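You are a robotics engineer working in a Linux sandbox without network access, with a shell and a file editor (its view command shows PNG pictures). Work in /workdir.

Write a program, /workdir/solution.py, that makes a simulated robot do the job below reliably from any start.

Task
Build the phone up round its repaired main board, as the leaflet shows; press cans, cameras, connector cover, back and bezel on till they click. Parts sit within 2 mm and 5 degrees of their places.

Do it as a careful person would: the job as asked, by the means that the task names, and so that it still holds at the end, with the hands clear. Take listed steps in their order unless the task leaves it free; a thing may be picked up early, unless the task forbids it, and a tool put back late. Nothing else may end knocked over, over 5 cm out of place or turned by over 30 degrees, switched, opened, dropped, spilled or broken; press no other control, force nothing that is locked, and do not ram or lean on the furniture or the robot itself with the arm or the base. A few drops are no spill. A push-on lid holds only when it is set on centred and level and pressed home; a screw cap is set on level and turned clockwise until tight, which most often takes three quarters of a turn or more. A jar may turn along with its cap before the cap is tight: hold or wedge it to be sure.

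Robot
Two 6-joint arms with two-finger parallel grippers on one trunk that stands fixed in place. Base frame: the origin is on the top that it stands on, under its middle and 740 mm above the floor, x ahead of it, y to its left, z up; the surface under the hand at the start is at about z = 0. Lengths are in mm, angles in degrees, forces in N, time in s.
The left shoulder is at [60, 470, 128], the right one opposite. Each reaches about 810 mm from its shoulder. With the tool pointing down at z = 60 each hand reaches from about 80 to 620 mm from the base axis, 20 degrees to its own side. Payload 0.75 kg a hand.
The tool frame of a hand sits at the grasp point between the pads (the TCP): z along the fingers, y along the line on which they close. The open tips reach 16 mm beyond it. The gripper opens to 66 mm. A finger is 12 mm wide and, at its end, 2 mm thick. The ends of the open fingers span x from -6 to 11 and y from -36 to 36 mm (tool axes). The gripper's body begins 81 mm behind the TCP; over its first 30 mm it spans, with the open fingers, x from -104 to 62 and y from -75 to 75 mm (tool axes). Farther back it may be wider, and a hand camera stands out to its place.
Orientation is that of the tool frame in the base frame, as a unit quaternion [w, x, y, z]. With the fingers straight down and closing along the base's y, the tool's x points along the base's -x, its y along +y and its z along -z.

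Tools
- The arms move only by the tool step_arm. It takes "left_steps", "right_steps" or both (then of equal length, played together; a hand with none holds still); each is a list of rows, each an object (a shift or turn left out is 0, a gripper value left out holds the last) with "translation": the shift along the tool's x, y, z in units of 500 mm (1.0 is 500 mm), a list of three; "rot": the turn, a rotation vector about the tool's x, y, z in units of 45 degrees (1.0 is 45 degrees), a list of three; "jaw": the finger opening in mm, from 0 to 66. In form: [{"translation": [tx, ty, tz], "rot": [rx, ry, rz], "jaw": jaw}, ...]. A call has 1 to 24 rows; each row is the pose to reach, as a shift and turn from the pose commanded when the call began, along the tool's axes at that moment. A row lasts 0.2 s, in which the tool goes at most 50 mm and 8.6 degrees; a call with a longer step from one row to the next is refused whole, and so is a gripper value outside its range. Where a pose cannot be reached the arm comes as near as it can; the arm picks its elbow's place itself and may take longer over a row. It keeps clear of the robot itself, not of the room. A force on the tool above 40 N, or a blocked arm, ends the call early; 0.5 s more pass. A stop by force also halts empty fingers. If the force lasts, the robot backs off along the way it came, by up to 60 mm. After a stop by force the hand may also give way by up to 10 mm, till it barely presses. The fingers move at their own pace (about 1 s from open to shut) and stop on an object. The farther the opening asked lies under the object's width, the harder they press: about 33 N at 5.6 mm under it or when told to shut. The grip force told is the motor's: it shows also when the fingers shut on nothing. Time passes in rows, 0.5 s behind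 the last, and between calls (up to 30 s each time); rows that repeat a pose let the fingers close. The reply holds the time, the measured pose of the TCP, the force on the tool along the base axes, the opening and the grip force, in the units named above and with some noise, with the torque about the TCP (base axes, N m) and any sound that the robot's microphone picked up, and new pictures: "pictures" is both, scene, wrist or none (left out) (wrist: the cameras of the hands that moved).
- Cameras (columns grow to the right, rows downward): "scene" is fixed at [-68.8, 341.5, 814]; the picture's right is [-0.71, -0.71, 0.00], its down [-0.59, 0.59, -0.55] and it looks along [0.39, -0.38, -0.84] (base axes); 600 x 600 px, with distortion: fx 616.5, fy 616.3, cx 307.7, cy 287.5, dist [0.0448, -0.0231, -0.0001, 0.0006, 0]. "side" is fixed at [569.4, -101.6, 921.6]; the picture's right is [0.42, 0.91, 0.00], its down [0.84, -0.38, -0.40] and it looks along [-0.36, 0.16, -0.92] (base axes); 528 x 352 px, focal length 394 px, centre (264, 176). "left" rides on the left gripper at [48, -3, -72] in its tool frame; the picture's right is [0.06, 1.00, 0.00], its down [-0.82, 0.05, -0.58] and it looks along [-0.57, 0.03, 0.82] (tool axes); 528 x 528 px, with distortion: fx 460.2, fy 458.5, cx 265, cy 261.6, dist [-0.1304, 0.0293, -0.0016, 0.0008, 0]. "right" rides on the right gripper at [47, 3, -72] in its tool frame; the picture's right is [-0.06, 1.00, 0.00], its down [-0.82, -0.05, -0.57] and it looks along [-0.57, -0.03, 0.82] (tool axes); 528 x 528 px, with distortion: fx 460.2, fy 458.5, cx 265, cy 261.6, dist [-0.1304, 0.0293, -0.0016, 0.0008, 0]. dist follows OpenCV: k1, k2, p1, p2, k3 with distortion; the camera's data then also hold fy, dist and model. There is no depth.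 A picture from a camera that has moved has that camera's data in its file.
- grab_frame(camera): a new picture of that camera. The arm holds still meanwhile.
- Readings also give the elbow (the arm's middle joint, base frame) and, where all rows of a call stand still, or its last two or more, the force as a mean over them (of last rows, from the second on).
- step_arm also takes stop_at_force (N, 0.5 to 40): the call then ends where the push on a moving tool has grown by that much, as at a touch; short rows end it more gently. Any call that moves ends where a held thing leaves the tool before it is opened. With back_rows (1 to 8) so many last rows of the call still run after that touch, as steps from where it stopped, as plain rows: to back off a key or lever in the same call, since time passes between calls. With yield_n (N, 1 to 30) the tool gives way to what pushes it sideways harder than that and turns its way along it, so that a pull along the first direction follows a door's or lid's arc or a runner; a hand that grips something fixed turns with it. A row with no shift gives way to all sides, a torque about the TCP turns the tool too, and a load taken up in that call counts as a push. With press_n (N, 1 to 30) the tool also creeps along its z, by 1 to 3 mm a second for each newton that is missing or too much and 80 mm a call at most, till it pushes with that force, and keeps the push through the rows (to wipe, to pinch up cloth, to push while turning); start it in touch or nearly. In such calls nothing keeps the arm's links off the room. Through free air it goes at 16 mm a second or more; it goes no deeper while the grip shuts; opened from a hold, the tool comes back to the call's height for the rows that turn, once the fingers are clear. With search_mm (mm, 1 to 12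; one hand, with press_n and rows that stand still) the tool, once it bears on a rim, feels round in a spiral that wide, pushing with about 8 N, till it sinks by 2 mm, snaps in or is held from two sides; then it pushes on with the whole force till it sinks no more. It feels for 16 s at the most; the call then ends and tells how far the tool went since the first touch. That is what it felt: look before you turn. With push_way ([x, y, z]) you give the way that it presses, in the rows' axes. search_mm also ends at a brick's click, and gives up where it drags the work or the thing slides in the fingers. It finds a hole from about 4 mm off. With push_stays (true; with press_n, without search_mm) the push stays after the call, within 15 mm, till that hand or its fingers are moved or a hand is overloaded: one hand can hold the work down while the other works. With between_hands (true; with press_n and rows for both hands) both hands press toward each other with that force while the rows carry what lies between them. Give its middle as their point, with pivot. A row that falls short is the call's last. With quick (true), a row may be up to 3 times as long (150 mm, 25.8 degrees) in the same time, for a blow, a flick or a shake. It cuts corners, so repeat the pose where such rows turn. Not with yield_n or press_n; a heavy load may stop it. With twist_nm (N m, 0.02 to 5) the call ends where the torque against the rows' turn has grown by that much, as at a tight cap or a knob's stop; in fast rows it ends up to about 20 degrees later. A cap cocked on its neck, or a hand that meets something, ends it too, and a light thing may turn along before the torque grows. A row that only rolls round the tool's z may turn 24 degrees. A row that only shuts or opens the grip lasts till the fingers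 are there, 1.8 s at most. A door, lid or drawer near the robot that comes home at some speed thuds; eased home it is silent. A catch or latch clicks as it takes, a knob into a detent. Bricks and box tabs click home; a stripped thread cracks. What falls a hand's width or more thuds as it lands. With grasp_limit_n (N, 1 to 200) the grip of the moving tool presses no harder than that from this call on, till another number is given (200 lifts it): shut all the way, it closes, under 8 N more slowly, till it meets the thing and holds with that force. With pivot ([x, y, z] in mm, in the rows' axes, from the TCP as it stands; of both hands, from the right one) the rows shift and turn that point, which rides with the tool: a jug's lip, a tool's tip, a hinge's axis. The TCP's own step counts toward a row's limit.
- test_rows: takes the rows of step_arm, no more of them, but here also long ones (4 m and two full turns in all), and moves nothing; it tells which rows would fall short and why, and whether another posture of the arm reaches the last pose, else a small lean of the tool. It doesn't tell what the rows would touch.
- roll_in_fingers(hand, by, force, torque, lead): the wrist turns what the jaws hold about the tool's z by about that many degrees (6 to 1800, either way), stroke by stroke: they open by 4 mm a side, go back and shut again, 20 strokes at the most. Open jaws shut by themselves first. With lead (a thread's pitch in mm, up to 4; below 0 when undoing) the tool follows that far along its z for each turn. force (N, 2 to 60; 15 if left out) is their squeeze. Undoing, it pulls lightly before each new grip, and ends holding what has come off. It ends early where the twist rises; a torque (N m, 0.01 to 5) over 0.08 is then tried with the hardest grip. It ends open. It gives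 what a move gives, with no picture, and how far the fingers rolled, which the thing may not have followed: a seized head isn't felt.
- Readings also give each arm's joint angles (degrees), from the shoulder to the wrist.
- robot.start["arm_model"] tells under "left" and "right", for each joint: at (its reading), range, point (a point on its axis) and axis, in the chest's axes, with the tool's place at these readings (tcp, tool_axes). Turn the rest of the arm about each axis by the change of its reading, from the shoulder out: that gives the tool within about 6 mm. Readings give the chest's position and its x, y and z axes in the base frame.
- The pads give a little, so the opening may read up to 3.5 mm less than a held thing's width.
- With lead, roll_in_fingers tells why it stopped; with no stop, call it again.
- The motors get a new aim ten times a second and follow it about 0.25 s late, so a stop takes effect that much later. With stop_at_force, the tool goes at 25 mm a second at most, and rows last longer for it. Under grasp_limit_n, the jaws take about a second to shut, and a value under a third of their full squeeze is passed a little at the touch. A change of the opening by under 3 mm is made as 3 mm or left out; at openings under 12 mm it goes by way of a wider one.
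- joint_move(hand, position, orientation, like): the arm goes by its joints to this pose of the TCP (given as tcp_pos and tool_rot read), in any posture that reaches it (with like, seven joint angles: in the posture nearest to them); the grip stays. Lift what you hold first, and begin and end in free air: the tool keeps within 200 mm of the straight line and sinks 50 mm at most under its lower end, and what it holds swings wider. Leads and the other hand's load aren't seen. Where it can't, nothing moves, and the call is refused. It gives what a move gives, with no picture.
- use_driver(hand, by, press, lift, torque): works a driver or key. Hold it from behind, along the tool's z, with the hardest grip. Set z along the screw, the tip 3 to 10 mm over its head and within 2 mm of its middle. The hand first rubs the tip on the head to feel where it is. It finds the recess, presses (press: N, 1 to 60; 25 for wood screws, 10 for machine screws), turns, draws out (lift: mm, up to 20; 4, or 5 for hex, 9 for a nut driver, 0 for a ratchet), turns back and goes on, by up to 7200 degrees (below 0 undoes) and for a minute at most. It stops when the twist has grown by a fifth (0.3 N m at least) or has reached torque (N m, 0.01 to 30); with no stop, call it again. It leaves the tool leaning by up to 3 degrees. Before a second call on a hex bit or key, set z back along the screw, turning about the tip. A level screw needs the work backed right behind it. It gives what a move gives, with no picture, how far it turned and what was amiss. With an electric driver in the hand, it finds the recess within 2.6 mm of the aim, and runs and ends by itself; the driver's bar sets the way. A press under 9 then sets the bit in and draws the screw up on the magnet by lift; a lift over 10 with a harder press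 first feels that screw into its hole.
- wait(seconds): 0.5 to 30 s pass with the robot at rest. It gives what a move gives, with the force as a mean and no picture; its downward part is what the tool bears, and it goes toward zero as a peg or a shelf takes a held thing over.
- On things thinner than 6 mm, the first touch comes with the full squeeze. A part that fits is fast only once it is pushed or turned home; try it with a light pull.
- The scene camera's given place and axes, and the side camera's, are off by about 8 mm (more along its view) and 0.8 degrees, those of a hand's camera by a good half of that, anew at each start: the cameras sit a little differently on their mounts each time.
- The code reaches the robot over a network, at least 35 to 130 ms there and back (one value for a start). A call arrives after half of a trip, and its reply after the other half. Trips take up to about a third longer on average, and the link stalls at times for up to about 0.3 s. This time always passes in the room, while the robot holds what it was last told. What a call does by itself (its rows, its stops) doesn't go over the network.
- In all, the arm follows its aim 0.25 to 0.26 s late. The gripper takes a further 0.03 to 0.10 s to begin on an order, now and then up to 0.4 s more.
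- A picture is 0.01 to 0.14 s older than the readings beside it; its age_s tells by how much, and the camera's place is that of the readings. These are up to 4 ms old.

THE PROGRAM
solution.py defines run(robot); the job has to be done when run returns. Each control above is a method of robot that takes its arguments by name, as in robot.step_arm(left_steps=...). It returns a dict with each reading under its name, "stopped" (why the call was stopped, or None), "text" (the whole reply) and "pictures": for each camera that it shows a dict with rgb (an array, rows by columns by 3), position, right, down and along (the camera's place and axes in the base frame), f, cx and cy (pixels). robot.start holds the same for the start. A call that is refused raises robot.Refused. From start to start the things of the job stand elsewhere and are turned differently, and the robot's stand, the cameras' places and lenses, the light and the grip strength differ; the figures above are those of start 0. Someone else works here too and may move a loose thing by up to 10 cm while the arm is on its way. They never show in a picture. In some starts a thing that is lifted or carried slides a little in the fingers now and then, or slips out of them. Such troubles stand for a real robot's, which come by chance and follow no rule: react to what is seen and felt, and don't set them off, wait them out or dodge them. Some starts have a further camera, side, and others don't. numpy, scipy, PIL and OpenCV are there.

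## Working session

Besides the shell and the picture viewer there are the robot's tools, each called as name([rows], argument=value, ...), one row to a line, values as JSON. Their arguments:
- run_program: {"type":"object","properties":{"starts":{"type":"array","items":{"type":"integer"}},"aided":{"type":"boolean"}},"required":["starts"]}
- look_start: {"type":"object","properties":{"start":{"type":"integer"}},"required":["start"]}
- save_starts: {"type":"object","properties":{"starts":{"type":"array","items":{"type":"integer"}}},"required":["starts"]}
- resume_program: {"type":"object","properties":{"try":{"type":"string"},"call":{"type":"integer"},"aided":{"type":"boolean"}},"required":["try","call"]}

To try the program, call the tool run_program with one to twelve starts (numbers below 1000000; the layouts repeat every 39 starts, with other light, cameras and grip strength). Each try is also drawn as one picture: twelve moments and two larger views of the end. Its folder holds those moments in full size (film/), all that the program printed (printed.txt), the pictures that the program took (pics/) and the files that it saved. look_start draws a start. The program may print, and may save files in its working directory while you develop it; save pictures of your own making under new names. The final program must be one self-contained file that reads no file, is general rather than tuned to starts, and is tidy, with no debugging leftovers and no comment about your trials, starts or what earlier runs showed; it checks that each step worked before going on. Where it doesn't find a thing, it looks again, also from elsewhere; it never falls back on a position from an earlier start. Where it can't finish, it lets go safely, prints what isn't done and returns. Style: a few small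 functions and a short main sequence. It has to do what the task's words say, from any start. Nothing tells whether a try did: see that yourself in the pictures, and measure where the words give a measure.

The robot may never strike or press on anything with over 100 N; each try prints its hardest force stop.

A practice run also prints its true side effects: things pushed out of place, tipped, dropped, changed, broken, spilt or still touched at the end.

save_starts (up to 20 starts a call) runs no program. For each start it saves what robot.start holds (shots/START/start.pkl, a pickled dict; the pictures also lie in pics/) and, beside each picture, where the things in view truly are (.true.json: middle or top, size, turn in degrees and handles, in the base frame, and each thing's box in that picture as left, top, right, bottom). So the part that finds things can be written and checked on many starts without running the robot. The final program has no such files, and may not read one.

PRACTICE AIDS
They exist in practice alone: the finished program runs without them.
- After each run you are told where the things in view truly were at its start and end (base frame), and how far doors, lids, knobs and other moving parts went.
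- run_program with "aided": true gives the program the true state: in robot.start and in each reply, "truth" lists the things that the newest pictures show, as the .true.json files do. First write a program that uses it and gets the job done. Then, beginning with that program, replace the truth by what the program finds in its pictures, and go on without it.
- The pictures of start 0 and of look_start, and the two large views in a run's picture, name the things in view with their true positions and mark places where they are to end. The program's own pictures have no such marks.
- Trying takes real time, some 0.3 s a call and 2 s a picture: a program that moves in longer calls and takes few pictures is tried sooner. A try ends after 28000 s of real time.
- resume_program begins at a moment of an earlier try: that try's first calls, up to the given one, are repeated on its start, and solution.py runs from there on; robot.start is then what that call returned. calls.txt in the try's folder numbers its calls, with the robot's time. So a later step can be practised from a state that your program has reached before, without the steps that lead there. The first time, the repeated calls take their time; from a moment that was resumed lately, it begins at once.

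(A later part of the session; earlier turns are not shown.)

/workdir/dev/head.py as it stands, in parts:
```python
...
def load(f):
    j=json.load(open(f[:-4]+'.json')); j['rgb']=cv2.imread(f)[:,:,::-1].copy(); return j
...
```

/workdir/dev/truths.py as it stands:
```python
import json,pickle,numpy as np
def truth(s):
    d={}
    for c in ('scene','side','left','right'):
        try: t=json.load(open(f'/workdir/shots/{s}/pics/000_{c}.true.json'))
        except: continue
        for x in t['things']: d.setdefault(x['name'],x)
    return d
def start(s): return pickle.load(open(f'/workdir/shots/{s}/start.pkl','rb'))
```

```bash
cd /workdir; cat src/60_bench.py src/70_parts.py; cat dev/log.py dev/e19.py dev/e20.py
```

```text
# ---------------------------------------------------------------- the bench

PARKED = {side: pose((250, -380 * sign, 200), DOWN) for side, sign in SIGN.items()}
SEEN = .45  # the share of a thing's edges that must meet the picture
SLIDE, SHOVE = (1.5, 1.5, 1.5, 5, 5, 3), (2.5, 2.5, .1, .2, .2, 5)  # how a held and a lying thing may shift unseen


def facing(yaw, pitch=0):
    """Fingers down, turned about the vertical and leaning about the line on which they close."""
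    return turn("z", yaw) @ turn("y", pitch) @ DOWN


class Bench:
    """The arms and all that is known of the things before them."""

    def __init__(self, robot):
        self.robot, self.world, self.bodies = robot, World(), {}
        self.arms = {side: Arm(robot, self.world, side) for side in SIGN}
        self.add("jig", JIG, None, np.eye(4), np.zeros(6))
        self.add("frame", FRAME, "jig", np.eye(4), (.4, .4, .1, .1, .1, .3))
        for side, (_, rests) in RESTS.items():
            self.add(side + " mat", MATS[side], None, np.eye(4), np.zeros(6))
            for name, rest in rests.items():
                self.add(name, BODIES[name], side + " mat", flat(*rest[:2], REST_TOP), (.7, .7, .1, .3, .3, 1.5))

    def add(self, name, body, parent, T, spread):
        self.bodies[name] = body
        self.world.put(name, parent, T, spread)

    def upon(self, name):
        """This thing and all that it carries."""
        return [other for other in self.bodies if name in dict(self.world.chain(other))]

    def fit(self, view, arm, name, T=None, doubt=None):
        scene = {other: (body, self.world.at(other, arm.camera)) for other, body in self.bodies.items()}
        if T is None:
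            T, doubt = scene[name][1], self.world.doubt(name, arm.camera)
        scene.update({other: (self.bodies[other], T @ self.world.at(other, name)) for other in self.upon(name)})
        fits = [view.edges(self.bodies[name], T, scene.values(), gleam).fit(T, doubt) for gleam in GLEAMS]
        return max(fits, key=lambda fit: np.nan_to_num(fit.share))

    def look(self, arm, *names):
        """Correct the poses of these things by a picture. Tells whether the last one was seen."""
        view = arm.see()
        for name in names:
            fit = self.fit(view, arm, name)
            if fit.share < .8 and name in BODIES and (self.world.parent[name] == arm.tips or fit.share < SEEN):
                jolt = np.array(SLIDE if self.world.parent[name] == arm.tips else SHOVE)
                T, doubt = self.world.at(name, arm.camera), self.world.doubt(name, arm.camera)
                moved = self.fit(view, arm, name, T, doubt + np.diag(jolt ** 2))
                if moved.share > max(fit.share + .15, SEEN):
                    self.world.loosen(name, jolt)
                    fit = moved
                    print("  v jolt", name, moved.move)
            if fit.share > SEEN:
                self.world.correct(name, arm.camera, fit)
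        return fit.share > SEEN

    def pattern(self, name, scale, margin, ground):
        return plan_of([(self.bodies[other], self.world.at(other, name)) for other in self.upon(name)],
                       scale, margin, ground)

    def overlook(self):
        """Rough places of the jig and the mats, from the scene camera."""
        view = View(self.robot.grab_frame(camera="scene")["pictures"]["scene"])
        for name, height in ("jig", 22), ("left mat", 10), ("right mat", 10):
            found = view.spot(view.given, self.pattern(name, 3, 5, TABLE), 3, (300, 0, height), 330)[0][1]
            self.world.put(name, None, found @ flat(z=-height), (40, 40, .3, .05, .05, 10))

    def vantage(self, arm, point, distance, yaws):
        """Poses of the tips, in reach, from which the camera looks at a point."""
        for yaw in yaws:
            for pitch in 10, 0, -10, -20:
                rot = facing(yaw, pitch)
                goal = pose(point - rot @ (np.array([-.33, 0, .94]) * distance - (-45, 0, 89)), rot)
                if arm.angles(goal) is not None:
                    yield goal
                    break

    def survey(self, arm, name, height):
        """Find the jig or a mat with a hand's camera, from its rough place on."""
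        ahead = 55 * SIGN[arm.side]
        for goal in self.vantage(arm, self.world.at(name)[:3, 3], 260, (ahead, ahead / 3, ahead * 1.6)):
            arm.swing(goal)
            view, camera = arm.see(), self.world.at(arm.camera)
            middle = self.world.at(name)[:3, 3] + (0, 0, height)
            for _, found in view.spot(camera, self.pattern(name, 3, 5, TABLE), 3, middle, 90)[:3]:
                T = inv(camera) @ found @ flat(z=-height)
                for spread in (5, 5, 10, 3, 3, 3), (1, 1, 2, 1, 1, 1):
                    fit = self.fit(view, arm, name, T, np.diag(np.square(spread)))
                    T = fit.pose
                if fit.share > SEEN:
                    self.world.put(name, None, flat(*found[:2, 3], 0, yaw_of(found)), (40, 40, .3, .05, .05, 10))
                    self.world.correct(name, arm.camera, fit)
                    return
        raise Trouble(f"the {name} was not found")


# ---------------------------------------------------------------- picking and placing


@dataclass
class Part:
    name: str
    host: str
    seat: tuple  # where its underside belongs on the host
    across: bool  # the fingers close along its x, else along its y
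    low: float  # the fingertips' lowest corner, above its underside
    clicks: bool = False
    hold: tuple = (0, 0)
    lean: float = 0  # the least that the fingers lean outward

    @property
    def side(self):
        return "left" if self.name in RESTS["left"][1] else "right"

    @property
    def width(self):
        return SHAPES[self.name][0][2 if self.across else 3]

    def grip(self, yaw, pitch):
        """The tips' pose on the part, with the middle of what they touch at its hold."""
        rot = facing(yaw, pitch)
        downhill = rot[:, 0] * (-1 if rot[2, 0] > 0 else 1)
        touch = min(10, (SHAPES[self.name][0][5] - self.low) / (1e-6 - downhill[2]))
        return pose((*(self.hold - downhill[:2] * (5 - touch / 2)), self.low - 5 * downhill[2]), rot)


PARTS = [
    Part("main board", "frame", (0, 41.3, 25.1), False, -1),
    Part("large can", "main board", (1, 5, 1.5), False, .7, True),
    Part("small can", "main board", (20, -4, 1.5), False, .7, True),
    Part("large camera", "main board", (-19, 8.9, 1.6), False, 1.4, True),
    Part("small camera", "main board", (-19, -8.1, 1.6), False, 1.4, True),
    Part("connector cover", "main board", (1, -13.5, 1.5), True, .6, True),
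    Part("coin motor", "frame", (-17, -42.1, 25.1), False, 1.5),
    Part("earpiece", "frame", (0, 66.8, 25.1), True, 1.2, hold=(0, -1)),
    Part("charging board", "frame", (12.1, -61, 25.1), False, -1),
    Part("loudspeaker", "frame", (-17.4, -61, 25.1), False, 2.5),
    Part("battery", "frame", (0, -6.4, 25.1), False, 2),
    Part("coil plate", "battery", (0, 0, 4.1), False, -1),
    Part("SIM carrier", "frame", (19.3, -42.2, 25.1), False, -4.3, hold=(14.3, 0), lean=20),
    Part("back", "frame", (0, 0, 31.2), True, -.7, True),
    Part("bezel", "back", (-19, 41.8, 1), True, .5, True)]
CRUISE = 52
FINGER_SKIN = np.array([(x, y, -h) for h in (0, .7, 1.5, 3, 5, 8)
                        for x in np.linspace(-5.3 - .37 * h, 5.2 + .2 * h, 12)
                        for y in np.linspace(.1 * h - .2, 1.9 + .445 * h, 4)])


def above(T, height):
    return flat(z=height) @ T


def headroom(bench, arm, tips, openings, held):
    """How far this pose of the tips must be raised for the fingers to clear everything."""
    points = carry(tips, np.vstack([arm.both(FINGER_SKIN, opening).reshape(-1, 3) for opening in openings]))
    need = -points[:, 2].min()
    for name, body in bench.bodies.items():
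        if name != held:
            local = carry(inv(bench.world.at(name)), points)
            need = max(need, (body.tops[body.at(local[:, :2])] - local[:, 2]).max())
    return need


def choose_grip(bench, arm, part):
    """The most upright grip with which the arm reaches both the part and its seat."""
    ends = bench.world.at(part.name), bench.world.at(part.host) @ pose(part.seat)
    yaw = 90 if part.across else 90 + 90 * SIGN[arm.side]
    for lean in np.arange(part.lean, 45, 4):
        grip = part.grip(yaw, -lean)
        reach = [arm.angles(above(end @ grip, height)) for end in ends for height in (0, 30)]
        if all(q is not None and q[2] > 30 for q in reach):
            return grip
    raise Trouble(f"the {part.name} is out of reach")


def travel(arm, goal):
    """Up, across and down to a pose."""
    here = arm.world.at(arm.tips)
    arm.go(*(above(T, max(CRUISE - T[2, 3], 0)) for T in (here, goal)), goal, pace=20)


def offset(world, part):
    """How far the part is from its seat."""
    return untwist(inv(pose(part.seat)) @ world.at(part.name, part.host))


def sights(world, name):
    """The things on which this one rests, from the bottom up, and itself."""
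    return [name for name, _ in world.chain(name)[1:]]


def pick(bench, arm, part):
    world = bench.world
    grip, ground = choose_grip(bench, arm, part), sights(world, part.name)

    def goal(height=0):
        return above(world.at(part.name) @ grip, height)
    arm.jaw = min(part.width + 9, WIDE)
    travel(arm, goal(30))
    world.loosen(part.name, (1.5, 1.5, 0, 0, 0, 2.5))
    if not bench.look(arm, *ground):
        raise Trouble(f"the {part.name} is not where it was")
    arm.go(goal(7))
    bench.look(arm, *ground)
    arm.settle(goal(), .6, .4, 1)
    bench.look(arm, *ground)
    for _ in range(3):
        arm.settle(goal(), .4, .25, 1)
        arm.grip(0, 6, grasp_limit_n=10)
        miss = gap(world.at(arm.tips), goal())
        world.loosen(part.name, (.6, .6, .05, .3, .3, 1.5))
        bench.look(arm, *ground)
        if abs(miss[2]) < .7 and norm(miss[:2]) < 1.5 and abs(arm.opening - part.width) < 2.2:
            break
        print("  regrip", part.name, miss, arm.opening)
        arm.grip(part.width + 5)
    else:
        raise Trouble(f"the {part.name} was not gripped")
    world.move(part.name, arm.tips, (.1, .1, .1, .5, .5, .3))
    arm.go(above(world.at(arm.tips), 30), pace=8)
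    bench.look(arm, *ground)
    print("  ok held", part.name, arm.opening, untwist(world.at(arm.tips, part.name))[:3], 'tilt %.0f' % (180 - tilt_of(world.at(arm.tips))))


def place(bench, arm, part):
    world = bench.world
    ground = sights(world, part.host)

    def goal(height=0):
        return above(world.at(part.host) @ pose(part.seat) @ world.at(arm.tips, part.name), height)

    def look():
        return bench.look(arm, *ground, part.name)
    loose = arm.opening + 3.3
    drop = max(headroom(bench, arm, goal(), (part.width, loose), part.name) + .4, 1.2)
    travel(arm, goal(drop + 24))
    for name in ground[1:]:
        world.loosen(name, (.2, .2, 0, 0, 0, .2))
    look()
    arm.go(goal(drop + 8))
    look()
    arm.settle(goal(drop + 1), .6, 1)
    look()
    arm.settle(goal(drop))
    look()
    arm.settle(goal(drop))
    miss = gap(world.at(arm.tips), goal(drop))
    arm.grip(loose)
    world.put(part.name, part.host, pose(part.seat), (.7, .7, .7, 1.5, 1.5, 2))
    arm.go(above(world.at(arm.tips), 25), pace=8)
    arm.grip(WIDE)
    for name in ground[1:]:
        world.loosen(name, (.2, .2, 0, 0, 0, .2))
    seen = look()
    off = offset(world, part)
    good = seen and norm(off[:2]) < .9 and abs(off[2]) < 1.2 and norm(off[3:]) < 3
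    print("  ok" if good else "BAD", "placed", part.name, "drop %.1f" % drop, miss, seen, off)


def press(bench, arm, part):
    world = bench.world
    rot = world.at(arm.tips)[:3, :3]
    corner = rot[:, 0] * (-5 if rot[2, 0] > 0 else 5) * min(abs(rot[2, 0]) * 20, 1)
    top = carry(world.at(part.name), (0, 0, BODIES[part.name].tops.max()))
    touch, heard = pose(top - corner, rot), arm.clicks
    arm.jaw = 0
    arm.go(above(touch, 7))
    arm.settle(above(touch, 1.5), .4, .5, 2)
    try:
        for force in 3, 6, 10, 14, 18, 22, 26, 30:
            arm.push(touch, np.array([0, 0, -force]))
            print("  v push", force, gap(touch, world.at(arm.tips))[:3], arm.reply[arm.side + "_force"])
            if arm.clicks > heard:
                break
        arm.push(touch, np.zeros(3))
    except Trouble as trouble:
        print("  press", trouble)
    arm.go(above(touch, 25), pace=8)
    arm.grip(WIDE)
    ground = sights(world, part.name)
    for name in ground[1:]:
        world.loosen(name, (.3, .3, .7 * (name == part.name), 0, 0, .5))
    seen = bench.look(arm, *ground)
    print("  ok" if arm.clicks > heard else "BAD", "pressed", part.name, force, seen, offset(world, part))


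WALL = 31.75


def slide_in(bench, arm, part):
    world = bench.world
    ground = "jig", "frame", part.name

    def goal(out, up):
        return world.at("frame") @ flat(out, 0, up) @ pose(part.seat) @ world.at(arm.tips, part.name)

    def nose():
        return carry(world.at(part.name, arm.tips), (-12.6, 0, 0))
    travel(arm, goal(35, 20))
    world.loosen("frame", (.2, .2, 0, 0, 0, .2))
    bench.look(arm, *ground)
    arm.go(goal(33, 4))
    bench.look(arm, *ground)
    for out, up in (30, 1), (27.5, .9), (26, .9), (24.5, .8), (23, .6), (22, .3), (20.5, .2), (18.5, .2), (16, .2), (13.5, .2), (11, .2), (8.5, .2), (6.5, .2), (4.7, .2):
        ok = arm.settle(goal(out, up), .4, .3, .8 if out > 27 else 9, nose())
        world.loosen(part.name, (.05, .05, .05, .1, .3, .1))
        if out < 25:
            world.loosen("frame", (.1, .1, .05, .05, .05, .1))
        seen = bench.look(arm, *ground)
        print("  v sim" if ok and seen else "BAD sim", out, ok, seen, offset(world, part), arm.reply["right_force"])
    arm.grip(arm.opening + 6)
    world.move(part.name, "frame", (.3, .2, .1, .3, .3, .5))
    tips = world.at(arm.tips, "frame")
    arm.go(world.at("frame") @ flat(8) @ tips)
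    seen = bench.look(arm, *ground)
    arm.grip(0, 5)

    def touch(out):
        return world.at("frame") @ pose((WALL + out + 5, -42.2, 23.5), tips[:3, :3])
    for out in 7, 5, 3, 1.5, .3:
        ok = arm.settle(touch(out), .5, .6, 9)
    arm.push(touch(0), world.at("frame")[:3, 0] * -2)
    print("  ok sim", seen, gap(touch(0), world.at(arm.tips))[:3])
    arm.go(touch(8), above(touch(12), 12))
    arm.grip(WIDE)
    world.put(part.name, "frame", pose(part.seat), (.5, .3, .2, .3, .3, .5))
    world.loosen("frame", (.3, .3, 0, 0, 0, .3))
    bench.look(arm, *ground)


import pickle, time, os, copy
np.set_printoptions(precision=2,suppress=True,linewidth=200)
LOG=[]; SHOTS=[0]
def dump(): pickle.dump(LOG, open('log.pkl','wb')); pickle.dump(LOOKS, open('looks.pkl','wb'))
def _draw(view,edges,fit,tag):
    if not hasattr(view,'canvas'):
        view.canvas=cv2.resize(np.clip(255*(view.rgb.clip(0)/255.)**0.65,0,255).astype(np.uint8),None,fx=2,fy=2,interpolation=cv2.INTER_CUBIC); SHOTS[0]+=1; view.no=SHOTS[0]
    if len(edges.points)>1:
        uv,n,_=edges.project(fit.pose); d,w=edges.offsets(uv,n,2.5)
        for p,dd,ww in zip(uv,d,w):
            q=tuple(np.round((p+.5)*2-.5).astype(int)); col=(0,255,0) if ww>.1 and abs(dd)<.6 else (255,255,0) if ww>.1 and abs(dd)<1.2 else (255,0,0)
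            cv2.rectangle(view.canvas,q,(q[0]+1,q[1]+1),col,-1)
    cv2.imwrite('v%03d.jpg'%view.no,view.canvas[::-1,::-1,::-1],[1,88])
_efit=Edges.fit; TAG=['fingers']; LOOKS=[]; PICS=[0]
def _report(f,t):
    _draw(f.edges.view,f.edges,f,TAG[0])
    print('  v%03d %-16s n%4d share %.2f'%(f.edges.view.no,TAG[0],len(f.edges.points),f.share),f.move,'sd',np.sqrt(np.diag(f.doubt))[[0,1,2,5]],'%.1fs'%t,'g%d'%f.k)
KK=[0]
def _fit(self,T,doubt):
    f=_efit(self,T,doubt); f.edges=self; f.doubt=doubt; f.k=KK[0]; KK[0]+=1
    if TAG[0]=='fingers': _report(f,0)
    return f
Edges.fit=_fit
_bfit=Bench.fit
def _bf(self,view,arm,name,*a):
    TAG[0]=name; KK[0]=0; t=time.process_time(); f=_bfit(self,view,arm,name,*a); _report(f,time.process_time()-t); TAG[0]='fingers'
    LOOKS.append(dict(no=view.no,pic=view.pic,name=name,scene={o:self.world.at(o,arm.camera) for o in self.bodies},doubt=f.doubt,pose=f.pose,share=f.share,clear=cv2.imencode('.png',view.clear)[1],camera=self.world.at(arm.camera),tips=self.world.at(arm.tips,arm.camera),opening=arm.opening))
    return f
Bench.fit=_bf
_pic=Arm.picture
def _pc(self):
    v=_pic(self); PICS[0]+=1; v.pic=PICS[0]; return v
Arm.picture=_pc
def snap(b,arm,tag=''):
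    v=arm.see(); _draw(v,Edges(v,np.eye(4),np.zeros((0,3)),np.zeros((0,3)),None),None,tag); print('  v%03d snap'%v.no,tag)
    LOOKS.append(dict(no=v.no,pic=v.pic,name=tag,scene={o:b.world.at(o,arm.camera) for o in b.bodies},camera=b.world.at(arm.camera)))
_settle=Arm.settle
def _st(self,goal,*a,**k):
    t=self.reply['clock']; m0=gap(self.world.at(self.tips),goal); r=_settle(self,goal,*a,**k)
    print('  settle',r,'%.0fs'%(self.reply['clock']-t),m0,'->',gap(self.world.at(self.tips),goal)); return r
Arm.settle=_st
_take=Arm.take; CALLS=[0]
def _tk(self,reply):
    _take(self,reply)
    known=('clock','left','right','chest','stops so far','stopped')
    extra=[l for l in reply.get('text','').split('\n') if not l.startswith(known)]
    if extra or reply.get('stopped'): print('  !! t=%.1f'%reply['clock'],(reply.get('stopped') or '')[:90],extra)
    if hasattr(self,'aim'): LOG.append(dict(t=reply['clock'],side=self.side,q=self.q,aim=self.aim,tips=self.world.at(self.tips),F=reply[self.side+'_force'],o=self.opening,gf=reply[self.side+'_gripper_force']))
Arm.take=_tk
def keep(b,tag):
    r=b.robot; b.robot=None
    for a in b.arms.values(): a.robot=None
    pickle.dump((b.world.__dict__,{s:{k:v for k,v in a.__dict__.items() if k!='world'} for s,a in b.arms.items()}),open(f'state_{tag}.pkl','wb'))
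    b.robot=r
    for a in b.arms.values(): a.robot=r
    print('== kept',tag,'at t=',max(a.reply['clock'] for a in b.arms.values()))
def quiet(run):
    import io,contextlib,traceback
    def go(robot):
        buf=open('full.txt','w')
        with contextlib.redirect_stdout(buf):
            try: run(robot)
            except Exception: traceback.print_exc(file=buf)
        buf.close(); dump()
        print(''.join(l for l in open('full.txt') if not l.startswith(('  v','  settle','==','  ok','  !!'))))
    return go
@quiet
def run(robot):
    b=Bench(robot); world=b.world
    for a in b.arms.values(): a.swing(PARKED[a.side])
    b.overlook()
    for side,A in b.arms.items():
        b.survey(A,side+' mat',10)
        A.see_fingers(); A.grip(30); A.see_fingers(); A.jaw=66
        b.survey(A,'jig',22)
        b.look(A,'jig','frame')
        for part in PARTS:
            if part.side!=side: continue
            keep(b,part.name)
            try:
                pick(b,A,part)
                (slide_in if part.lean else place)(b,A,part)
                if part.clicks: press(b,A,part)
            except Trouble as e:
                print('TROUBLE',part.name,'t=%.0f'%A.reply['clock'],e,world.at(A.tips)[:3,3])
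                snap(b,A,'trouble')
                if world.parent[part.name]==A.tips: world.put(part.name,None,flat(0,0,-100),np.ones(6))
                here=world.at(A.tips); A.go(above(here,max(80-here[2,3],1))); A.grip(WIDE); A.swing(above(here,max(80-here[2,3],1))); snap(b,A,'trouble')
            if A.reply['clock'] and any('stops so far' in l for l in A.reply['text'].split('\n')):
                here=world.at(A.tips); A.go(above(here,max(80-here[2,3],1))); A.swing(above(here,max(80-here[2,3],1)))
        A.go(above(world.at(A.tips),40)); A.swing(PARKED[side])
from dataclasses import replace
TN={'main board':'repaired main board','large can':'large shield can','small can':'small shield can','earpiece':'phone earpiece','loudspeaker':'loudspeaker box','charging board':'small charging board','battery':'flat phone battery','coil plate':'charging coil plate','SIM carrier':'sim card carrier','back':'teal phone back','bezel':'camera bezel'}
def tru(A,name):
    for t in A.reply.get('truth',[]):
        if t['name']==TN.get(name,name): return t
@quiet
def run(robot):
    b=Bench(robot); world=b.world; rng=np.random.default_rng(int(abs(robot.start['right_tcp_pos'][0]*robot.start['left_tcp_pos'][1])))
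    for a in b.arms.values(): a.swing(PARKED[a.side])
    b.overlook(); EV=[]
    for side,A in b.arms.items():
        b.survey(A,side+' mat',10)
        A.see_fingers(); A.grip(30); A.see_fingers(); A.jaw=66
        b.survey(A,'jig',22)
        for part in PARTS:
            if part.side!=side or part.lean: continue
            deep=rng.random()<.5; force=int(rng.choice([10,28])); pace=int(rng.choice([8,20]))
            p=replace(part,low=-5) if deep else part; mat=side+' mat'; ev=dict(name=part.name,deep=deep,force=force,pace=pace,legs=[],lost=None); EV.append(ev)
            try:
                grip=choose_grip(b,A,p); goal=lambda h=0: above(world.at(p.name)@grip,h)
                A.jaw=min(p.width+9,WIDE); travel(A,goal(22)); world.loosen(p.name,(1.5,1.5,0,0,0,2.5)); b.look(A,mat,p.name)
                A.go(goal(3)); A.settle(goal(),.6,.3,1.5); b.look(A,mat,p.name); A.grip(0,6,grasp_limit_n=force)
                world.loosen(p.name,(.6,.6,.05,.3,.3,1.5)); b.look(A,mat,p.name); home=world.at(A.tips); rest=world.at(p.name)
                world.move(p.name,A.tips,(.1,.1,.1,.5,.5,.3)); ev['grip']=untwist(world.at(A.tips,p.name))[:3]
                far=world.at(p.host if p.host=='frame' else 'frame')@pose(p.seat if p.host=='frame' else (0,30,27))@grip; far[2,3]=46; near=above(home,46-home[2,3])
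                for g in near,far,near,far,near:
                    A.go(g,pace=8 if not ev['legs'] else pace); b.look(A,p.name)
                    ev['legs'].append((A.reply['clock'],untwist(inv(world.at(p.name,A.tips))@inv(world.at(A.tips,p.name)).T.T if False else world.at(A.tips,p.name))[:3],A.opening,tru(A,p.name),world.at(p.name)))
                A.go(above(rest@world.at(A.tips,p.name),3)); A.settle(above(rest@world.at(A.tips,p.name),.6),.8,.6,3); A.grip(A.opening+5); world.move(p.name,mat,np.ones(6))
                A.go(above(world.at(A.tips),20))
            except Trouble as e:
                here=world.at(A.tips); ev['lost']=str(e); ev['at']=here; ev['t']=A.reply['clock']
                if world.parent[p.name]==A.tips: world.put(p.name,None,flat(0,0,-100),np.ones(6))
                try:
                    A.jaw=WIDE; A.go(above(here,25)); 
                    for g in list(b.vantage(A,np.r_[(here[:2,3]+rest[:2,3])/2,10],190,(-70*-SIGN[side],40*SIGN[side])))[:2]:
                        A.swing(g); snap(b,A,'lost '+p.name); ev['truth']=tru(A,p.name) or ev.get('truth')
                except Trouble: pass
                print('LOST',p.name,deep,force,pace,len(ev['legs']),str(e)[-14:],here[:3,3],[(ev.get('truth') or {}).get(k) for k in ('centre','tilt')])
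            pickle.dump(EV,open('ev.pkl','wb'))
        try: A.go(above(world.at(A.tips),30))
        except Trouble: pass
        A.swing(PARKED[side])
```

```bash
cd /workdir; cat dev/head.py; cat > dev/t.py <<'E'
import pickle,glob,numpy as np
np.set_printoptions(precision=1,suppress=True,linewidth=200)
for d in sorted(glob.glob('runs/027_start*')):
    EV=pickle.load(open(d+'/ev.pkl','rb'))
    print(d)
    for ev in EV:
        L=ev['legs']
        if 'grip' in ev:
            dr=[np.round(l[1]-ev['grip'],1) for l in L]
            mx=max([np.abs(x).max() for x in dr] or [0])
        else: mx=-1; dr=[]
        lost=ev['lost']
        if mx>.8 or (lost and 'reach' not in lost):
            print('  %-16s deep%d F%d p%d legs%d mx%.1f'%(ev['name'],ev['deep'],ev['force'],ev['pace'],len(L),mx),(lost or '')[-30:],[x.tolist() for x in dr] if mx>.8 else '', [l[2] for l in L])
E
python dev/t.py
```

```text
import cv2, json, pickle, glob, time, sys
import numpy as np
np.set_printoptions(precision=2,suppress=True,linewidth=200)
sys.path.insert(0,'/workdir/dev')
from truths import truth,start
for _f in sorted(glob.glob('/workdir/src/[0-8]*.py')): exec(compile(open(_f).read(),_f,'exec'))
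def load(f):
    j=json.load(open(f[:-4]+'.json')); j['rgb']=cv2.imread(f)[:,:,::-1].copy(); return j
def save(ims,cols=None,f='/workdir/dev/m.png'):
    cols=cols or len(ims); H=max(i.shape[0] for i in ims);W=max(i.shape[1] for i in ims); rows=(len(ims)+cols-1)//cols
    M=np.zeros((rows*H,cols*W,3),np.uint8)
    for k,i in enumerate(ims): M[k//cols*H:k//cols*H+i.shape[0],k%cols*W:k%cols*W+i.shape[1]]=i
    cv2.imwrite(f,M[:,:,::-1])
def looks(run):
    d=sorted(glob.glob(f'/workdir/runs/*{run}'))[-1]; L=pickle.load(open(d+'/looks.pkl','rb'))
    P=[f for f in sorted(glob.glob(d+'/pics/*.png'),key=lambda f:int(f.split('/')[-1].split('_')[0])) if not f.endswith(('scene.png','side.png')) and '/000_' not in f]
    for l in L: l['file']=P[l['pic']-1]
    return L
def viewof(l):
    v=View(load(l['file']))
    if 'clear' in l: v.clear=cv2.imdecode(l['clear'],0)
    return v
def rectify(l,name,origin,u,v,ur,vr,px,gamma=.6):
    """plane in thing's frame; returns image with ticks each mm"""
    V=View(load(l['file'])); U,W=np.meshgrid(np.arange(*ur,1/px),np.arange(*vr,1/px))
    P=np.array(origin)+U[...,None]*np.array(u)+W[...,None]*np.array(v)
    im=cv2.remap(load(l['file'])['rgb'],V.pixels(carry(l['scene'][name],P)).astype(np.float32),None,cv2.INTER_CUBIC)
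    im=(255*(im/im.max())**gamma).astype(np.uint8)
    for a in range(int(np.ceil(ur[0])),int(ur[1])+1): x=int((a-ur[0])*px); cv2.line(im,(x,0),(x,9 if a%5==0 else 4),(255,0,0),1)
    for a in range(int(np.ceil(vr[0])),int(vr[1])+1): y=int((a-vr[0])*px); cv2.line(im,(0,y),(9 if a%5==0 else 4,y),(255,0,0),1)
    return im
runs/027_start1
  small can        deep1 F10 p8 legs5 mx0.9  [[0.8, 0.1, 0.2], [0.8, 0.1, 0.2], [0.9, 0.1, 0.1], [0.9, 0.1, 0.1], [0.9, 0.0, 0.1]] [13.9, 13.9, 13.9, 13.9, 13.9]
  large camera     deep0 F28 p20 legs1 mx0.0 : the held thing left the tool  [11.3]
  small camera     deep0 F28 p8 legs3 mx0.0 : the held thing left the tool  [8.8, 8.8, 8.8]
  coin motor       deep1 F10 p8 legs5 mx0.1 dings are from after the stop)  [8.8, 8.8, 8.8, 8.8, 8.8]
  earpiece         deep0 F28 p8 legs0 mx-1.0 dings are from after the stop)  []
  charging board   deep0 F10 p8 legs5 mx7.2  [[0.0, -0.0, -0.0], [-0.0, -0.0, 0.0], [0.0, 0.0, 0.0], [0.0, 0.0, -0.0], [1.0, -7.2, 0.4]] [1.6, 1.6, 1.6, 1.6, 1.6]
  battery          deep1 F10 p20 legs0 mx0.0 : the held thing left the tool  []
  coil plate       deep0 F10 p8 legs0 mx0.0 : the held thing left the tool  []
runs/027_start14
  main board       deep1 F10 p8 legs5 mx1.5  [[-0.0, 0.0, 0.0], [-0.0, 0.0, -0.0], [-0.0, 0.0, -0.0], [-0.0, 0.0, -0.0], [0.2, 0.0, 1.5]] [37.5, 37.5, 37.5, 37.5, 37.5]
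  small can        deep1 F28 p8 legs1 mx1.4 e left hand cannot reach there [[0.5, 0.1, 1.4]] [13.4]
  earpiece         deep0 F28 p8 legs5 mx10.7  [[-0.1, 3.9, 0.0], [0.3, 7.2, 3.2], [0.2, 10.7, 5.4], [0.2, 10.7, 5.4], [0.2, 10.7, 5.4]] [0.0, 0.0, 0.0, 0.0, 0.0]
  charging board   deep0 F10 p20 legs5 mx0.0 : the held thing left the tool  [1.7, 1.7, 1.7, 1.7, 1.7]
  back             deep0 F28 p20 legs2 mx0.1 : the held thing left the tool  [59.4, 59.4]
  bezel            deep0 F28 p8 legs3 mx0.0 : the held thing left the tool  [16.0, 16.0, 16.0]
runs/027_start19
runs/027_start2
  small can        deep1 F10 p20 legs1 mx1.3 e left hand cannot reach there [[0.6, -0.0, 1.3]] [13.9]
  charging board   deep1 F10 p20 legs5 mx3.4  [[0.0, 0.0, -0.0], [0.0, 0.0, -0.0], [0.0, 0.0, -0.0], [0.4, 0.0, 3.2], [0.3, 0.0, 3.4]] [18.0, 18.0, 18.0, 18.0, 18.0]
runs/027_start3
  loudspeaker      deep1 F10 p8 legs5 mx1.3  [[-0.0, 0.0, 0.0], [-0.0, 0.0, 0.0], [-0.0, 0.0, 0.0], [0.1, -0.0, 1.3], [0.1, -0.0, 1.3]] [18.1, 18.1, 18.1, 18.1, 18.1]
runs/027_start31
  small can        deep0 F10 p8 legs1 mx1.0 e left hand cannot reach there [[1.0, 0.5, 0.4]] [13.8]
runs/027_start4
  main board       deep1 F10 p8 legs5 mx1.4  [[-0.0, -0.0, -0.0], [-0.0, -0.0, -0.0], [-0.0, -0.0, -0.0], [-0.0, -0.0, -0.0], [0.2, 0.0, 1.4]] [37.7, 37.7, 37.7, 37.7, 37.7]
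  small can        deep0 F10 p8 legs1 mx1.0 e left hand cannot reach there [[0.9, 1.0, 0.2]] [13.8]
runs/027_start5
  small can        deep1 F10 p20 legs1 mx1.0 e left hand cannot reach there [[1.0, -1.0, 0.2]] [13.9]
  coin motor       deep1 F28 p8 legs5 mx1.1  [[-0.0, -0.0, 0.0], [0.4, 0.0, 0.2], [-0.2, -0.1, 1.0], [-0.2, -0.0, 1.0], [-0.3, -0.1, 1.1]] [8.4, 8.4, 8.4, 8.4, 8.4]
  battery          deep0 F10 p20 legs4 mx0.1 : the held thing left the tool  [51.4, 51.4, 51.4, 51.4]
```

```bash
cd /workdir; cut -c1-190 runs/027_start1/full.txt | sed -n 1,150p
```

```text
  v001 left mat         n 520 share 0.79 [-0.39  1.44 -2.27 -2.25 -1.94 -1.06] sd [ 5.  5. 10.  3.] 0.8s g2
  v001 left mat         n 556 share 0.76 [-0.   -0.01 -0.02 -0.   -0.03 -0.  ] sd [1. 1. 2. 1.] 0.2s g0
  v002 fingers          n  84 share 0.86 [ 1.25 -5.84  0.52 -0.19  0.18  0.45] sd [3.67 3.57 3.6  0.41] 0.0s g3
  v003 fingers          n  84 share 0.85 [-0.03 -0.01  0.04  0.   -0.02 -0.  ] sd [0.1  0.06 0.16 0.14] 0.0s g4
  v004 jig              n 537 share 0.85 [-1.35 -0.91 -0.04 -0.02  0.26  2.12] sd [ 5.  5. 10.  3.] 0.7s g0
  v004 jig              n 520 share 0.87 [ 0.01 -0.01 -0.03  0.02 -0.02  0.01] sd [1. 1. 2. 1.] 0.2s g0
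  v005 left mat         n 145 share 0.88 [-2.89  1.09  0.52  0.09 -0.28  0.5 ] sd [3.01 2.04 1.4  0.34] 0.4s g0
  v005 main board       n1423 share 0.85 [ 0.16 -0.05  0.03 -0.02 -0.02 -0.05] sd [1.66 1.66 0.19 2.92] 0.5s g0
  settle True 7s [-0.13  1.87 -5.11  0.23  0.08 -0.1 ] -> [-0.36  0.47 -0.3   0.45  0.34 -0.05]
  v006 left mat         n 101 share 0.92 [-0.18  0.19 -0.09  0.06  0.07  0.08] sd [0.31 0.29 0.39 0.11] 0.0s g0
  v006 main board       n1267 share 0.74 [-0.19 -0.    0.02  0.01 -0.07  0.01] sd [0.19 0.11 0.2  0.16] 0.1s g0
  v007 left mat         n  92 share 0.89 [-0.04 -0.13  0.05  0.    0.02  0.01] sd [0.2  0.16 0.26 0.08] 0.0s g0
  v007 main board       n1245 share 0.78 [-0.13  0.18  0.02 -0.01 -0.02  0.04] sd [0.62 0.61 0.17 1.5 ] 0.3s g0
  v008 main board       n1266 share 0.77 [-0.01  0.01  0.01 -0.02 -0.02  0.01] sd [0.12 0.11 0.17 0.33] 0.1s g1
  v008 main board       n1242 share 0.77 [-0.06  0.01 -0.02 -0.17  0.36 -0.  ] sd [1.51 1.5  1.51 3.02] 0.7s g0
  v009 main board       n1239 share 0.79 [-0.   -0.    0.01 -0.03 -0.06 -0.02] sd [0.07 0.04 0.14 0.13] 0.1s g0
  v009 main board       n1239 share 0.79 [-0.01 -0.01  0.08 -0.34 -0.31 -0.05] sd [1.5  1.5  1.51 3.  ] 0.7s g0
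  v010 main board       n1242 share 0.77 [-0.    0.    0.01 -0.01 -0.02  0.  ] sd [0.06 0.03 0.12 0.09] 0.1s g0
  v010 main board       n1242 share 0.77 [-0.09  0.   -0.07 -0.25  0.46 -0.  ] sd [1.5 1.5 1.5 3. ] 0.7s g0
  v011 main board       n1241 share 0.78 [-0.   -0.    0.   -0.02 -0.02 -0.01] sd [0.05 0.02 0.1  0.08] 0.1s g0
  v011 main board       n1241 share 0.79 [-0.06 -0.    0.07 -0.39 -0.18 -0.04] sd [1.5 1.5 1.5 3. ] 0.6s g0
  v012 main board       n1242 share 0.75 [-0.  0.  0. -0. -0.  0.] sd [0.05 0.02 0.09 0.07] 0.1s g0
  v012 main board       n1242 share 0.78 [-0.12 -0.   -0.07 -0.07  0.51 -0.01] sd [1.5 1.5 1.5 3. ] 0.6s g0
  settle True 6s [-0.93  0.84 -3.96  0.26  0.07  0.1 ] -> [ 0.34  0.07 -0.37  0.22  0.13 -0.02]
  v013 left mat         n 259 share 0.87 [ 0.81  0.1   0.19 -0.01 -0.07  0.04] sd [1.31 1.08 1.11 0.11] 0.3s g0
  v013 large can        n 137 share 0.57 [ 0.08  0.05 -0.01  0.02 -0.01  0.71] sd [1.66 1.66 0.21 2.92] 0.4s g0
  settle True 6s [-0.17  1.44 -4.6   0.08  0.17  0.07] -> [-0.05 -0.28 -0.17  0.28  0.27  0.21]
  v014 left mat         n 229 share 0.85 [ 0.17  0.   -0.02 -0.01 -0.03  0.03] sd [0.22 0.22 0.27 0.09] 0.0s g0
  v014 large can        n 137 share 0.50 [ 0.01 -0.04  0.    0.02  0.01  0.08] sd [0.14 0.11 0.17 0.44] 0.0s g0
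  v015 left mat         n 219 share 0.84 [ 0.07 -0.05 -0.01 -0.01 -0.01  0.  ] sd [0.16 0.15 0.17 0.08] 0.1s g0
  v015 large can        n 111 share 0.47 [-1.11  0.13  0.    0.01 -0.05 -0.39] sd [0.61 0.61 0.16 1.53] 0.1s g1
  v016 large can        n  93 share 0.13 [-0.01 -0.03 -0.    0.03  0.03 -0.01] sd [0.14 0.24 0.19 0.55] 0.0s g0
  v016 large can        n 132 share 0.70 [ 0.55  0.03  0.69  0.21  2.92 -0.46] sd [1.51 1.52 1.51 3.05] 0.4s g2
  v jolt large can [ 0.55  0.03  0.69  0.21  2.92 -0.46]
  v017 large can        n  67 share 0.84 [ 0.01 -0.01 -0.02 -0.22 -0.06 -0.06] sd [0.4  0.09 0.64 0.8 ] 0.0s g0
  v018 large can        n 104 share 0.66 [-0.04 -0.    0.05 -0.03  0.08 -0.04] sd [0.34 0.07 0.55 0.62] 0.0s g1
  v018 large can        n 104 share 0.70 [-0.23 -0.02  0.27  0.12  0.5  -0.12] sd [1.54 1.5  1.6  3.06] 0.4s g1
  v019 large can        n  69 share 0.76 [ 0.   -0.01 -0.02 -0.12  0.04 -0.02] sd [0.29 0.06 0.46 0.52] 0.0s g0
  v019 large can        n  69 share 0.90 [-0.01 -0.07 -0.24  0.38 -1.56  0.66] sd [1.53 1.5  1.57 3.04] 0.3s g0
  v020 large can        n 104 share 0.59 [ 0.03 -0.   -0.05  0.02 -0.09  0.  ] sd [0.28 0.05 0.44 0.47] 0.0s g1
  v020 large can        n 104 share 0.70 [-0.17 -0.01 -0.02 -0.17  0.3  -0.19] sd [1.53 1.5  1.56 3.04] 0.4s g1
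  settle True 7s [ 0.23 -0.   -3.86  0.18  0.21 -0.1 ] -> [-0.11  0.05 -0.54  0.37  0.34 -0.07]
  v021 left mat         n 228 share 0.88 [ 0.07  0.04 -0.32 -0.01 -0.    0.01] sd [0.78 0.97 0.94 0.13] 0.2s g0
  v021 small can        n  59 share 0.51 [ 0.23 -0.11 -0.   -0.    0.01  0.19] sd [1.66 1.66 0.17 2.92] 0.2s g1
  settle True 8s [-0.72  1.44 -5.39  0.4   0.4   0.04] -> [-0.06 -0.08  0.03  0.34  0.3  -0.07]
  v022 left mat         n 190 share 0.79 [-0.13  0.14  0.18  0.02 -0.02 -0.  ] sd [0.19 0.2  0.23 0.09] 0.0s g0
  v022 small can        n  59 share 0.49 [-0.   -0.03 -0.    0.    0.   -0.06] sd [0.12 0.19 0.16 1.08] 0.0s g1
  v023 left mat         n 184 share 0.82 [-0.09  0.02  0.    0.02  0.01  0.02] sd [0.15 0.14 0.17 0.08] 0.0s g0
  v023 small can        n  33 share 0.56 [ 0.88  0.01  0.01 -0.01  0.    0.69] sd [0.61 0.62 0.16 1.67] 0.1s g0
  v024 small can        n  42 share 0.57 [-0.03 -0.01 -0.01 -0.01 -0.03  0.11] sd [0.15 0.57 0.19 1.09] 0.0s g1
  v024 small can        n  47 share 0.84 [-0.97 -0.09 -0.15  0.26 -1.56  0.23] sd [1.51 1.6  1.51 3.19] 0.2s g0
  v jolt small can [-0.97 -0.09 -0.15  0.26 -1.56  0.23]
  v025 small can        n  27 share 0.94 [ 0.01 -0.   -0.02 -0.05  0.07 -0.  ] sd [0.55 0.23 1.03 1.93] 0.0s g0
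  v026 small can        n  44 share 0.82 [-0.05  0.01  0.09  0.2   0.04  0.15] sd [0.52 0.19 0.96 1.93] 0.0s g0
  v027 small can        n  27 share 0.94 [ 0.   -0.   -0.02 -0.02  0.16 -0.01] sd [0.46 0.17 0.86 1.78] 0.0s g0
  v028 small can        n  44 share 0.82 [-0.03  0.01  0.04  0.16  0.07  0.1 ] sd [0.44 0.16 0.81 1.77] 0.0s g0
  settle True 5s [-0.22 -0.09 -4.28  0.27  0.15 -0.09] -> [-0.21 -0.65 -0.37  0.2   0.06 -0.22]
  v029 left mat         n 222 share 0.86 [-0.13  0.12  0.2   0.02 -0.03  0.06] sd [0.65 0.98 0.89 0.12] 0.2s g0
  v029 large camera     n 107 share 0.94 [-0.03 -0.06  0.05 -0.01 -0.01  0.07] sd [1.66 1.66 0.21 2.92] 0.3s g0
  settle True 5s [-1.08  0.58 -5.61  0.19  0.28  0.05] -> [ 0.12 -0.23 -0.18  0.31  0.33  0.02]
  v030 left mat         n 198 share 0.82 [ 0.21 -0.06  0.21  0.02 -0.02 -0.03] sd [0.19 0.21 0.25 0.08] 0.1s g0
  v030 large camera     n 108 share 0.95 [ 0.02 -0.03  0.06 -0.01 -0.02 -0.02] sd [0.12 0.11 0.17 0.69] 0.0s g0
  v031 left mat         n 192 share 0.84 [ 0.08 -0.01  0.06  0.02 -0.01 -0.01] sd [0.15 0.15 0.18 0.07] 0.0s g0
  v031 large camera     n  65 share 0.91 [ 0.11 -0.18  0.01 -0.02 -0.04  0.27] sd [0.61 0.61 0.16 1.57] 0.1s g0
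  v032 large camera     n  77 share 0.89 [-0.   -0.   -0.01 -0.02 -0.05  0.02] sd [0.14 0.12 0.18 0.92] 0.0s g0
  !! t=228.4 stopped in row 7 (left hand): the held thing left the tool; the commanded pose is now the  []
  v033 snap lost large camera
  v034 snap lost large camera
LOST large camera False 28 20 1  left the tool [363.89 123.12  44.69] [[353.0, 131.0, 7.0], 180]
  v035 left mat         n 226 share 0.77 [-0.15 -0.21 -0.31 -0.02  0.02 -0.07] sd [0.41 0.5  0.39 0.12] 0.2s g0
  v035 small camera     n 130 share 0.91 [ 0.08 -0.09  0.04 -0.   -0.    0.24] sd [1.66 1.66 0.19 2.92] 0.3s g0
  settle True 5s [-1.75  0.92 -4.66  0.33  0.16  0.09] -> [ 0.11 -0.12 -0.08  0.1   0.09  0.13]
  v036 left mat         n 164 share 0.78 [ 0.02  0.04 -0.06 -0.01  0.01  0.05] sd [0.18 0.19 0.23 0.08] 0.0s g0
  v036 small camera     n 130 share 0.87 [-0.02 -0.01  0.04 -0.    0.01  0.06] sd [0.11 0.1  0.16 1.04] 0.0s g0
  v037 left mat         n 160 share 0.75 [ 0.05  0.   -0.01  0.   -0.    0.04] sd [0.15 0.14 0.18 0.08] 0.0s g0
  v037 small camera     n  82 share 0.81 [ 0.1  -0.2   0.01  0.01  0.   -0.13] sd [0.61 0.6  0.15 1.66] 0.1s g0
  v038 small camera     n  80 share 0.76 [-0.01 -0.01  0.01  0.02  0.01 -0.13] sd [0.14 0.13 0.18 1.45] 0.0s g0
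  v038 small camera     n  90 share 0.80 [-0.37  0.03  0.63  0.42  1.27 -0.69] sd [1.51 1.51 1.51 3.33] 0.3s g1
  v039 small camera     n  80 share 0.61 [ 0.   -0.01  0.    0.01  0.01 -0.01] sd [0.1  0.08 0.18 1.31] 0.0s g0
  v039 small camera     n  80 share 0.65 [ 0.05 -0.    0.06  0.31 -0.88 -0.01] sd [1.5  1.5  1.51 3.27] 0.2s g0
  v040 small camera     n  81 share 0.79 [-0.01  0.    0.01  0.02 -0.02 -0.18] sd [0.1  0.06 0.17 1.31] 0.0s g0
  v040 small camera     n  81 share 0.83 [-0.34  0.04  0.62  0.43 -0.4  -0.59] sd [1.5  1.5  1.51 3.27] 0.2s g0
  !! t=274.0 stopped in row 18 (left hand): the held thing left the tool; the commanded pose is now the []
  v041 snap lost small camera
  v042 snap lost small camera
LOST small camera False 28 8 3  left the tool [357.98  66.14  48.89] [[346.0, 67.0, 2.0], 0]
  v043 left mat         n 286 share 0.81 [ 0.33 -0.17 -0.07 -0.11  0.04 -0.03] sd [1.28 1.31 0.73 0.13] 0.3s g0
  v043 connector cover  n  80 share 0.82 [-0.04  0.03  0.01 -0.   -0.   -0.09] sd [1.66 1.66 0.21 2.92] 0.2s g0
  settle True 6s [-0.22  1.38 -5.26  0.46  0.17  0.22] -> [0.34 0.41 0.13 0.14 0.18 0.02]
  v044 left mat         n 246 share 0.80 [-0.17  0.1  -0.01  0.   -0.01  0.02] sd [0.21 0.21 0.26 0.09] 0.1s g0
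  v044 connector cover  n  80 share 0.79 [-0.04  0.06  0.01 -0.01 -0.01  0.02] sd [0.11 0.13 0.16 0.55] 0.0s g0
  v045 left mat         n 208 share 0.79 [-0.02  0.03  0.02  0.06  0.01 -0.01] sd [0.15 0.17 0.19 0.07] 0.0s g0
  v045 connector cover  n  52 share 0.72 [ 0.   -0.25 -0.   -0.   -0.01  0.16] sd [0.61 0.61 0.15 1.55] 0.1s g0
  v046 connector cover  n  52 share 0.97 [-0.   -0.01 -0.01 -0.02 -0.03  0.1 ] sd [0.61 0.14 0.18 0.65] 0.0s g0
  v047 connector cover  n  52 share 0.93 [-0.    0.01 -0.01 -0.04 -0.01  0.01] sd [0.61 0.09 0.17 0.46] 0.0s g0
  v048 connector cover  n  52 share 0.98 [-0.    0.01 -0.   -0.02 -0.    0.01] sd [0.61 0.09 0.17 0.42] 0.0s g0
  v049 connector cover  n  52 share 0.92 [-0.    0.01 -0.01 -0.05  0.   -0.  ] sd [0.61 0.09 0.17 0.39] 0.0s g0
  v050 connector cover  n  52 share 0.96 [-0.    0.01 -0.   -0.01 -0.    0.  ] sd [0.61 0.09 0.17 0.38] 0.0s g0
  settle True 6s [-1.28 -0.1  -5.41  0.38  0.2  -0.03] -> [-0.01 -0.32 -0.    0.17  0.2   0.01]
  v051 left mat         n 127 share 0.82 [ 0.06 -0.35 -0.13 -0.02  0.03 -0.05] sd [0.93 0.8  0.84 0.13] 0.1s g0
  v051 coin motor       n  67 share 0.63 [ 0.04 -0.09  0.01 -0.   -0.02 -0.01] sd [1.66 1.66 0.16 2.92] 0.2s g0
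  settle True 4s [-0.91  1.8  -4.39  0.3   0.36 -0.13] -> [-0.2  -0.04 -0.03  0.1   0.02  0.07]
  v052 left mat         n  85 share 0.73 [-0.12  0.04 -0.13  0.    0.02 -0.01] sd [0.23 0.2  0.25 0.1 ] 0.0s g0
  v052 coin motor       n  69 share 0.65 [-0.09 -0.04 -0.02  0.   -0.01 -0.02] sd [0.14 0.1  0.15 2.92] 0.0s g0
  v053 left mat         n  72 share 0.79 [-0.15 -0.03 -0.02 -0.01  0.01  0.02] sd [0.18 0.16 0.2  0.09] 0.0s g0
  v053 coin motor       n  60 share 0.69 [-0.58  0.23 -0.   -0.   -0.01  0.  ] sd [0.61 0.61 0.15 3.28] 0.1s g1
  v054 coin motor       n  49 share 0.93 [ 0.05  0.    0.01  0.   -0.02 -0.01] sd [0.15 0.15 0.18 3.29] 0.0s g0
  v055 coin motor       n  34 share 0.88 [-0.01  0.   -0.01  0.   -0.06 -0.01] sd [0.11 0.08 0.17 3.29] 0.0s g0
  v056 coin motor       n  49 share 0.88 [ 0.   -0.   -0.02 -0.   -0.02 -0.02] sd [0.1  0.07 0.17 3.29] 0.0s g0
  v057 coin motor       n  35 share 0.76 [-0.    0.   -0.   -0.   -0.05 -0.  ] sd [0.1  0.06 0.17 3.29] 0.0s g0
  v057 coin motor       n  39 share 0.86 [-0.14  0.01  0.24  0.26 -1.85  0.  ] sd [1.5  1.5  1.51 4.45] 0.2s g2
  v058 coin motor       n  49 share 0.87 [ 0.   -0.   -0.01 -0.01 -0.01 -0.02] sd [0.1  0.05 0.17 3.29] 0.0s g0
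  !! t=389.2 stopped in row 2 (left hand): the force on the tool passed its limit at 41 N (the readings []
  v059 snap lost coin motor
  v060 snap lost coin motor
LOST coin motor True 10 8 5 fter the stop) [241.12 150.49  13.19] [[236.0, 143.0, 10.0], 90]
  v061 left mat         n 189 share 0.75 [ 0.66  0.17  0.32  0.06 -0.07  0.01] sd [0.73 0.84 0.82 0.14] 0.2s g0
  v061 earpiece         n 114 share 0.14 [ 2.59 -0.69 -0.    0.    0.01  0.26] sd [1.66 1.66 0.19 2.92] 0.2s g2
  v061 earpiece         n  68 share 0.30 [-8.36 -3.7   0.    0.   -0.01 -3.36] sd [3.   3.   0.22 5.79] 0.4s g0
  !! t=428.9 stopped in row 2 (left hand): the force on the tool passed its limit at 40 N (the readings []
  v062 snap lost earpiece
  v063 snap lost earpiece
LOST earpiece False 28 8 0 fter the stop) [357.13 125.46  17.93] [[344.0, 126.0, 11.0], 140]
  v064 left mat         n 112 share 0.61 [ 0.61  0.   -0.25  0.01 -0.04  0.06] sd [0.56 0.56 0.45 0.15] 0.1s g0
  v064 charging board   n 318 share 0.35 [-1.85 -0.65  0.    0.01 -0.    3.24] sd [1.66 1.66 0.25 2.92] 0.3s g0
  v064 charging board   n 328 share 0.37 [-1.39 -0.86  0.02  0.01  0.    2.59] sd [3.   3.   0.27 5.79] 0.6s g2
  settle True 4s [-0.56  0.87 -5.28  0.2   0.34  0.03] -> [-0.04  0.17 -0.23  0.28  0.23  0.09]
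  v065 left mat         n  64 share 0.76 [ 0.04 -0.07 -0.07 -0.01 -0.01  0.02] sd [0.28 0.2  0.34 0.13] 0.0s g0
  v065 charging board   n 296 share 0.39 [-1.99 -0.55  0.01 -0.    0.    0.11] sd [1.66 1.66 0.21 2.92] 0.4s g0
  v065 charging board   n 306 share 0.38 [-1.64 -0.28 -0.    0.   -0.01  6.12] sd [3.   3.   0.23 5.79] 0.6s g2
  v066 left mat         n  59 share 0.17 [ 0.01 -0.01  0.02  0.   -0.    0.  ] sd [0.25 0.16 0.3  0.12] 0.0s g0
  v066 charging board   n 146 share 0.35 [ 1.88 -1.1   0.   -0.03  0.02  0.27] sd [1.77 1.77 0.24 3.28] 0.5s g2
  v066 charging board   n 136 share 0.29 [-0.02  0.16  0.01 -0.01 -0.    0.68] sd [3.06 3.06 0.26 5.98] 0.5s g0
  v067 charging board   n 119 share 0.38 [-1.29  7.98 -0.   -0.06 -0.01 -3.64] sd [1.77 1.77 0.26 3.29] 0.4s g0
  v067 charging board   n 119 share 0.49 [-2.13  8.36  0.14 -3.56 -0.76 -1.34] sd [2.32 2.32 1.52 4.46] 0.5s g0
  v068 charging board   n 119 share 0.45 [ 0.42 -1.39  0.11 -0.01  0.13  0.23] sd [1.77 1.77 0.26 3.29] 0.5s g0
  v068 charging board   n 119 share 0.37 [ 0.88 -2.75  0.56 -1.83  0.98 -0.55] sd [2.32 2.32 1.52 4.46] 0.5s g0
  v069 charging board   n 129 share 0.37 [-0.87  7.22 -0.04  0.01 -0.06 -2.22] sd [1.77 1.77 0.26 3.29] 0.4s g2
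  v069 charging board   n 119 share 0.44 [-1.52  7.31  0.08 -5.43 -0.39 -1.89] sd [2.32 2.32 1.52 4.46] 0.4s g0
  v070 charging board   n 119 share 0.33 [-0.17  0.21  0.   -0.07 -0.   -0.21] sd [1.77 1.77 0.26 3.29] 0.4s g0
  v070 charging board   n 119 share 0.34 [ 0.64 -2.77  0.61 -1.94  1.32 -0.46] sd [2.32 2.32 1.52 4.46] 0.4s g0
  v071 charging board   n 119 share 0.25 [-0.01  0.06 -0.01 -0.03 -0.02 -0.66] sd [1.77 1.77 0.26 3.29] 0.4s g0
  v071 charging board   n 119 share 0.48 [-0.7   7.24 -0.88 -3.5  -2.33 -2.  ] sd [2.32 2.32 1.52 4.46] 0.4s g0
  v jolt charging board [-0.7   7.24 -0.88 -3.5  -2.33 -2.  ]
  settle True 24s [-1.38  0.73 -4.95  0.38  0.11  0.12] -> [-0.26  0.07 -0.94  1.85  1.58  0.12]
  v072 left mat         n 276 share 0.20 [-0.15  0.58  0.29  0.08 -0.04  0.06] sd [0.62 0.65 0.5  0.18] 0.1s g0
  v072 loudspeaker      n 238 share 0.95 [-3.03  0.21  0.12  0.01  0.01  0.56] sd [1.79 1.76 0.55 2.92] 0.4s g2
  settle True 5s [-0.44  0.34 -5.12  0.24  0.18  0.03] -> [-0.33 -0.29 -0.11  0.36  0.39  0.25]
  v073 left mat         n 216 share 0.33 [ 0.52 -0.42  0.06 -0.02 -0.01 -0.07] sd [0.58 0.57 0.35 0.18] 0.1s g0
  v073 loudspeaker      n 238 share 0.93 [ 0.02  0.15  0.14  0.01  0.01 -0.11] sd [0.21 0.19 0.33 0.41] 0.0s g1
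```

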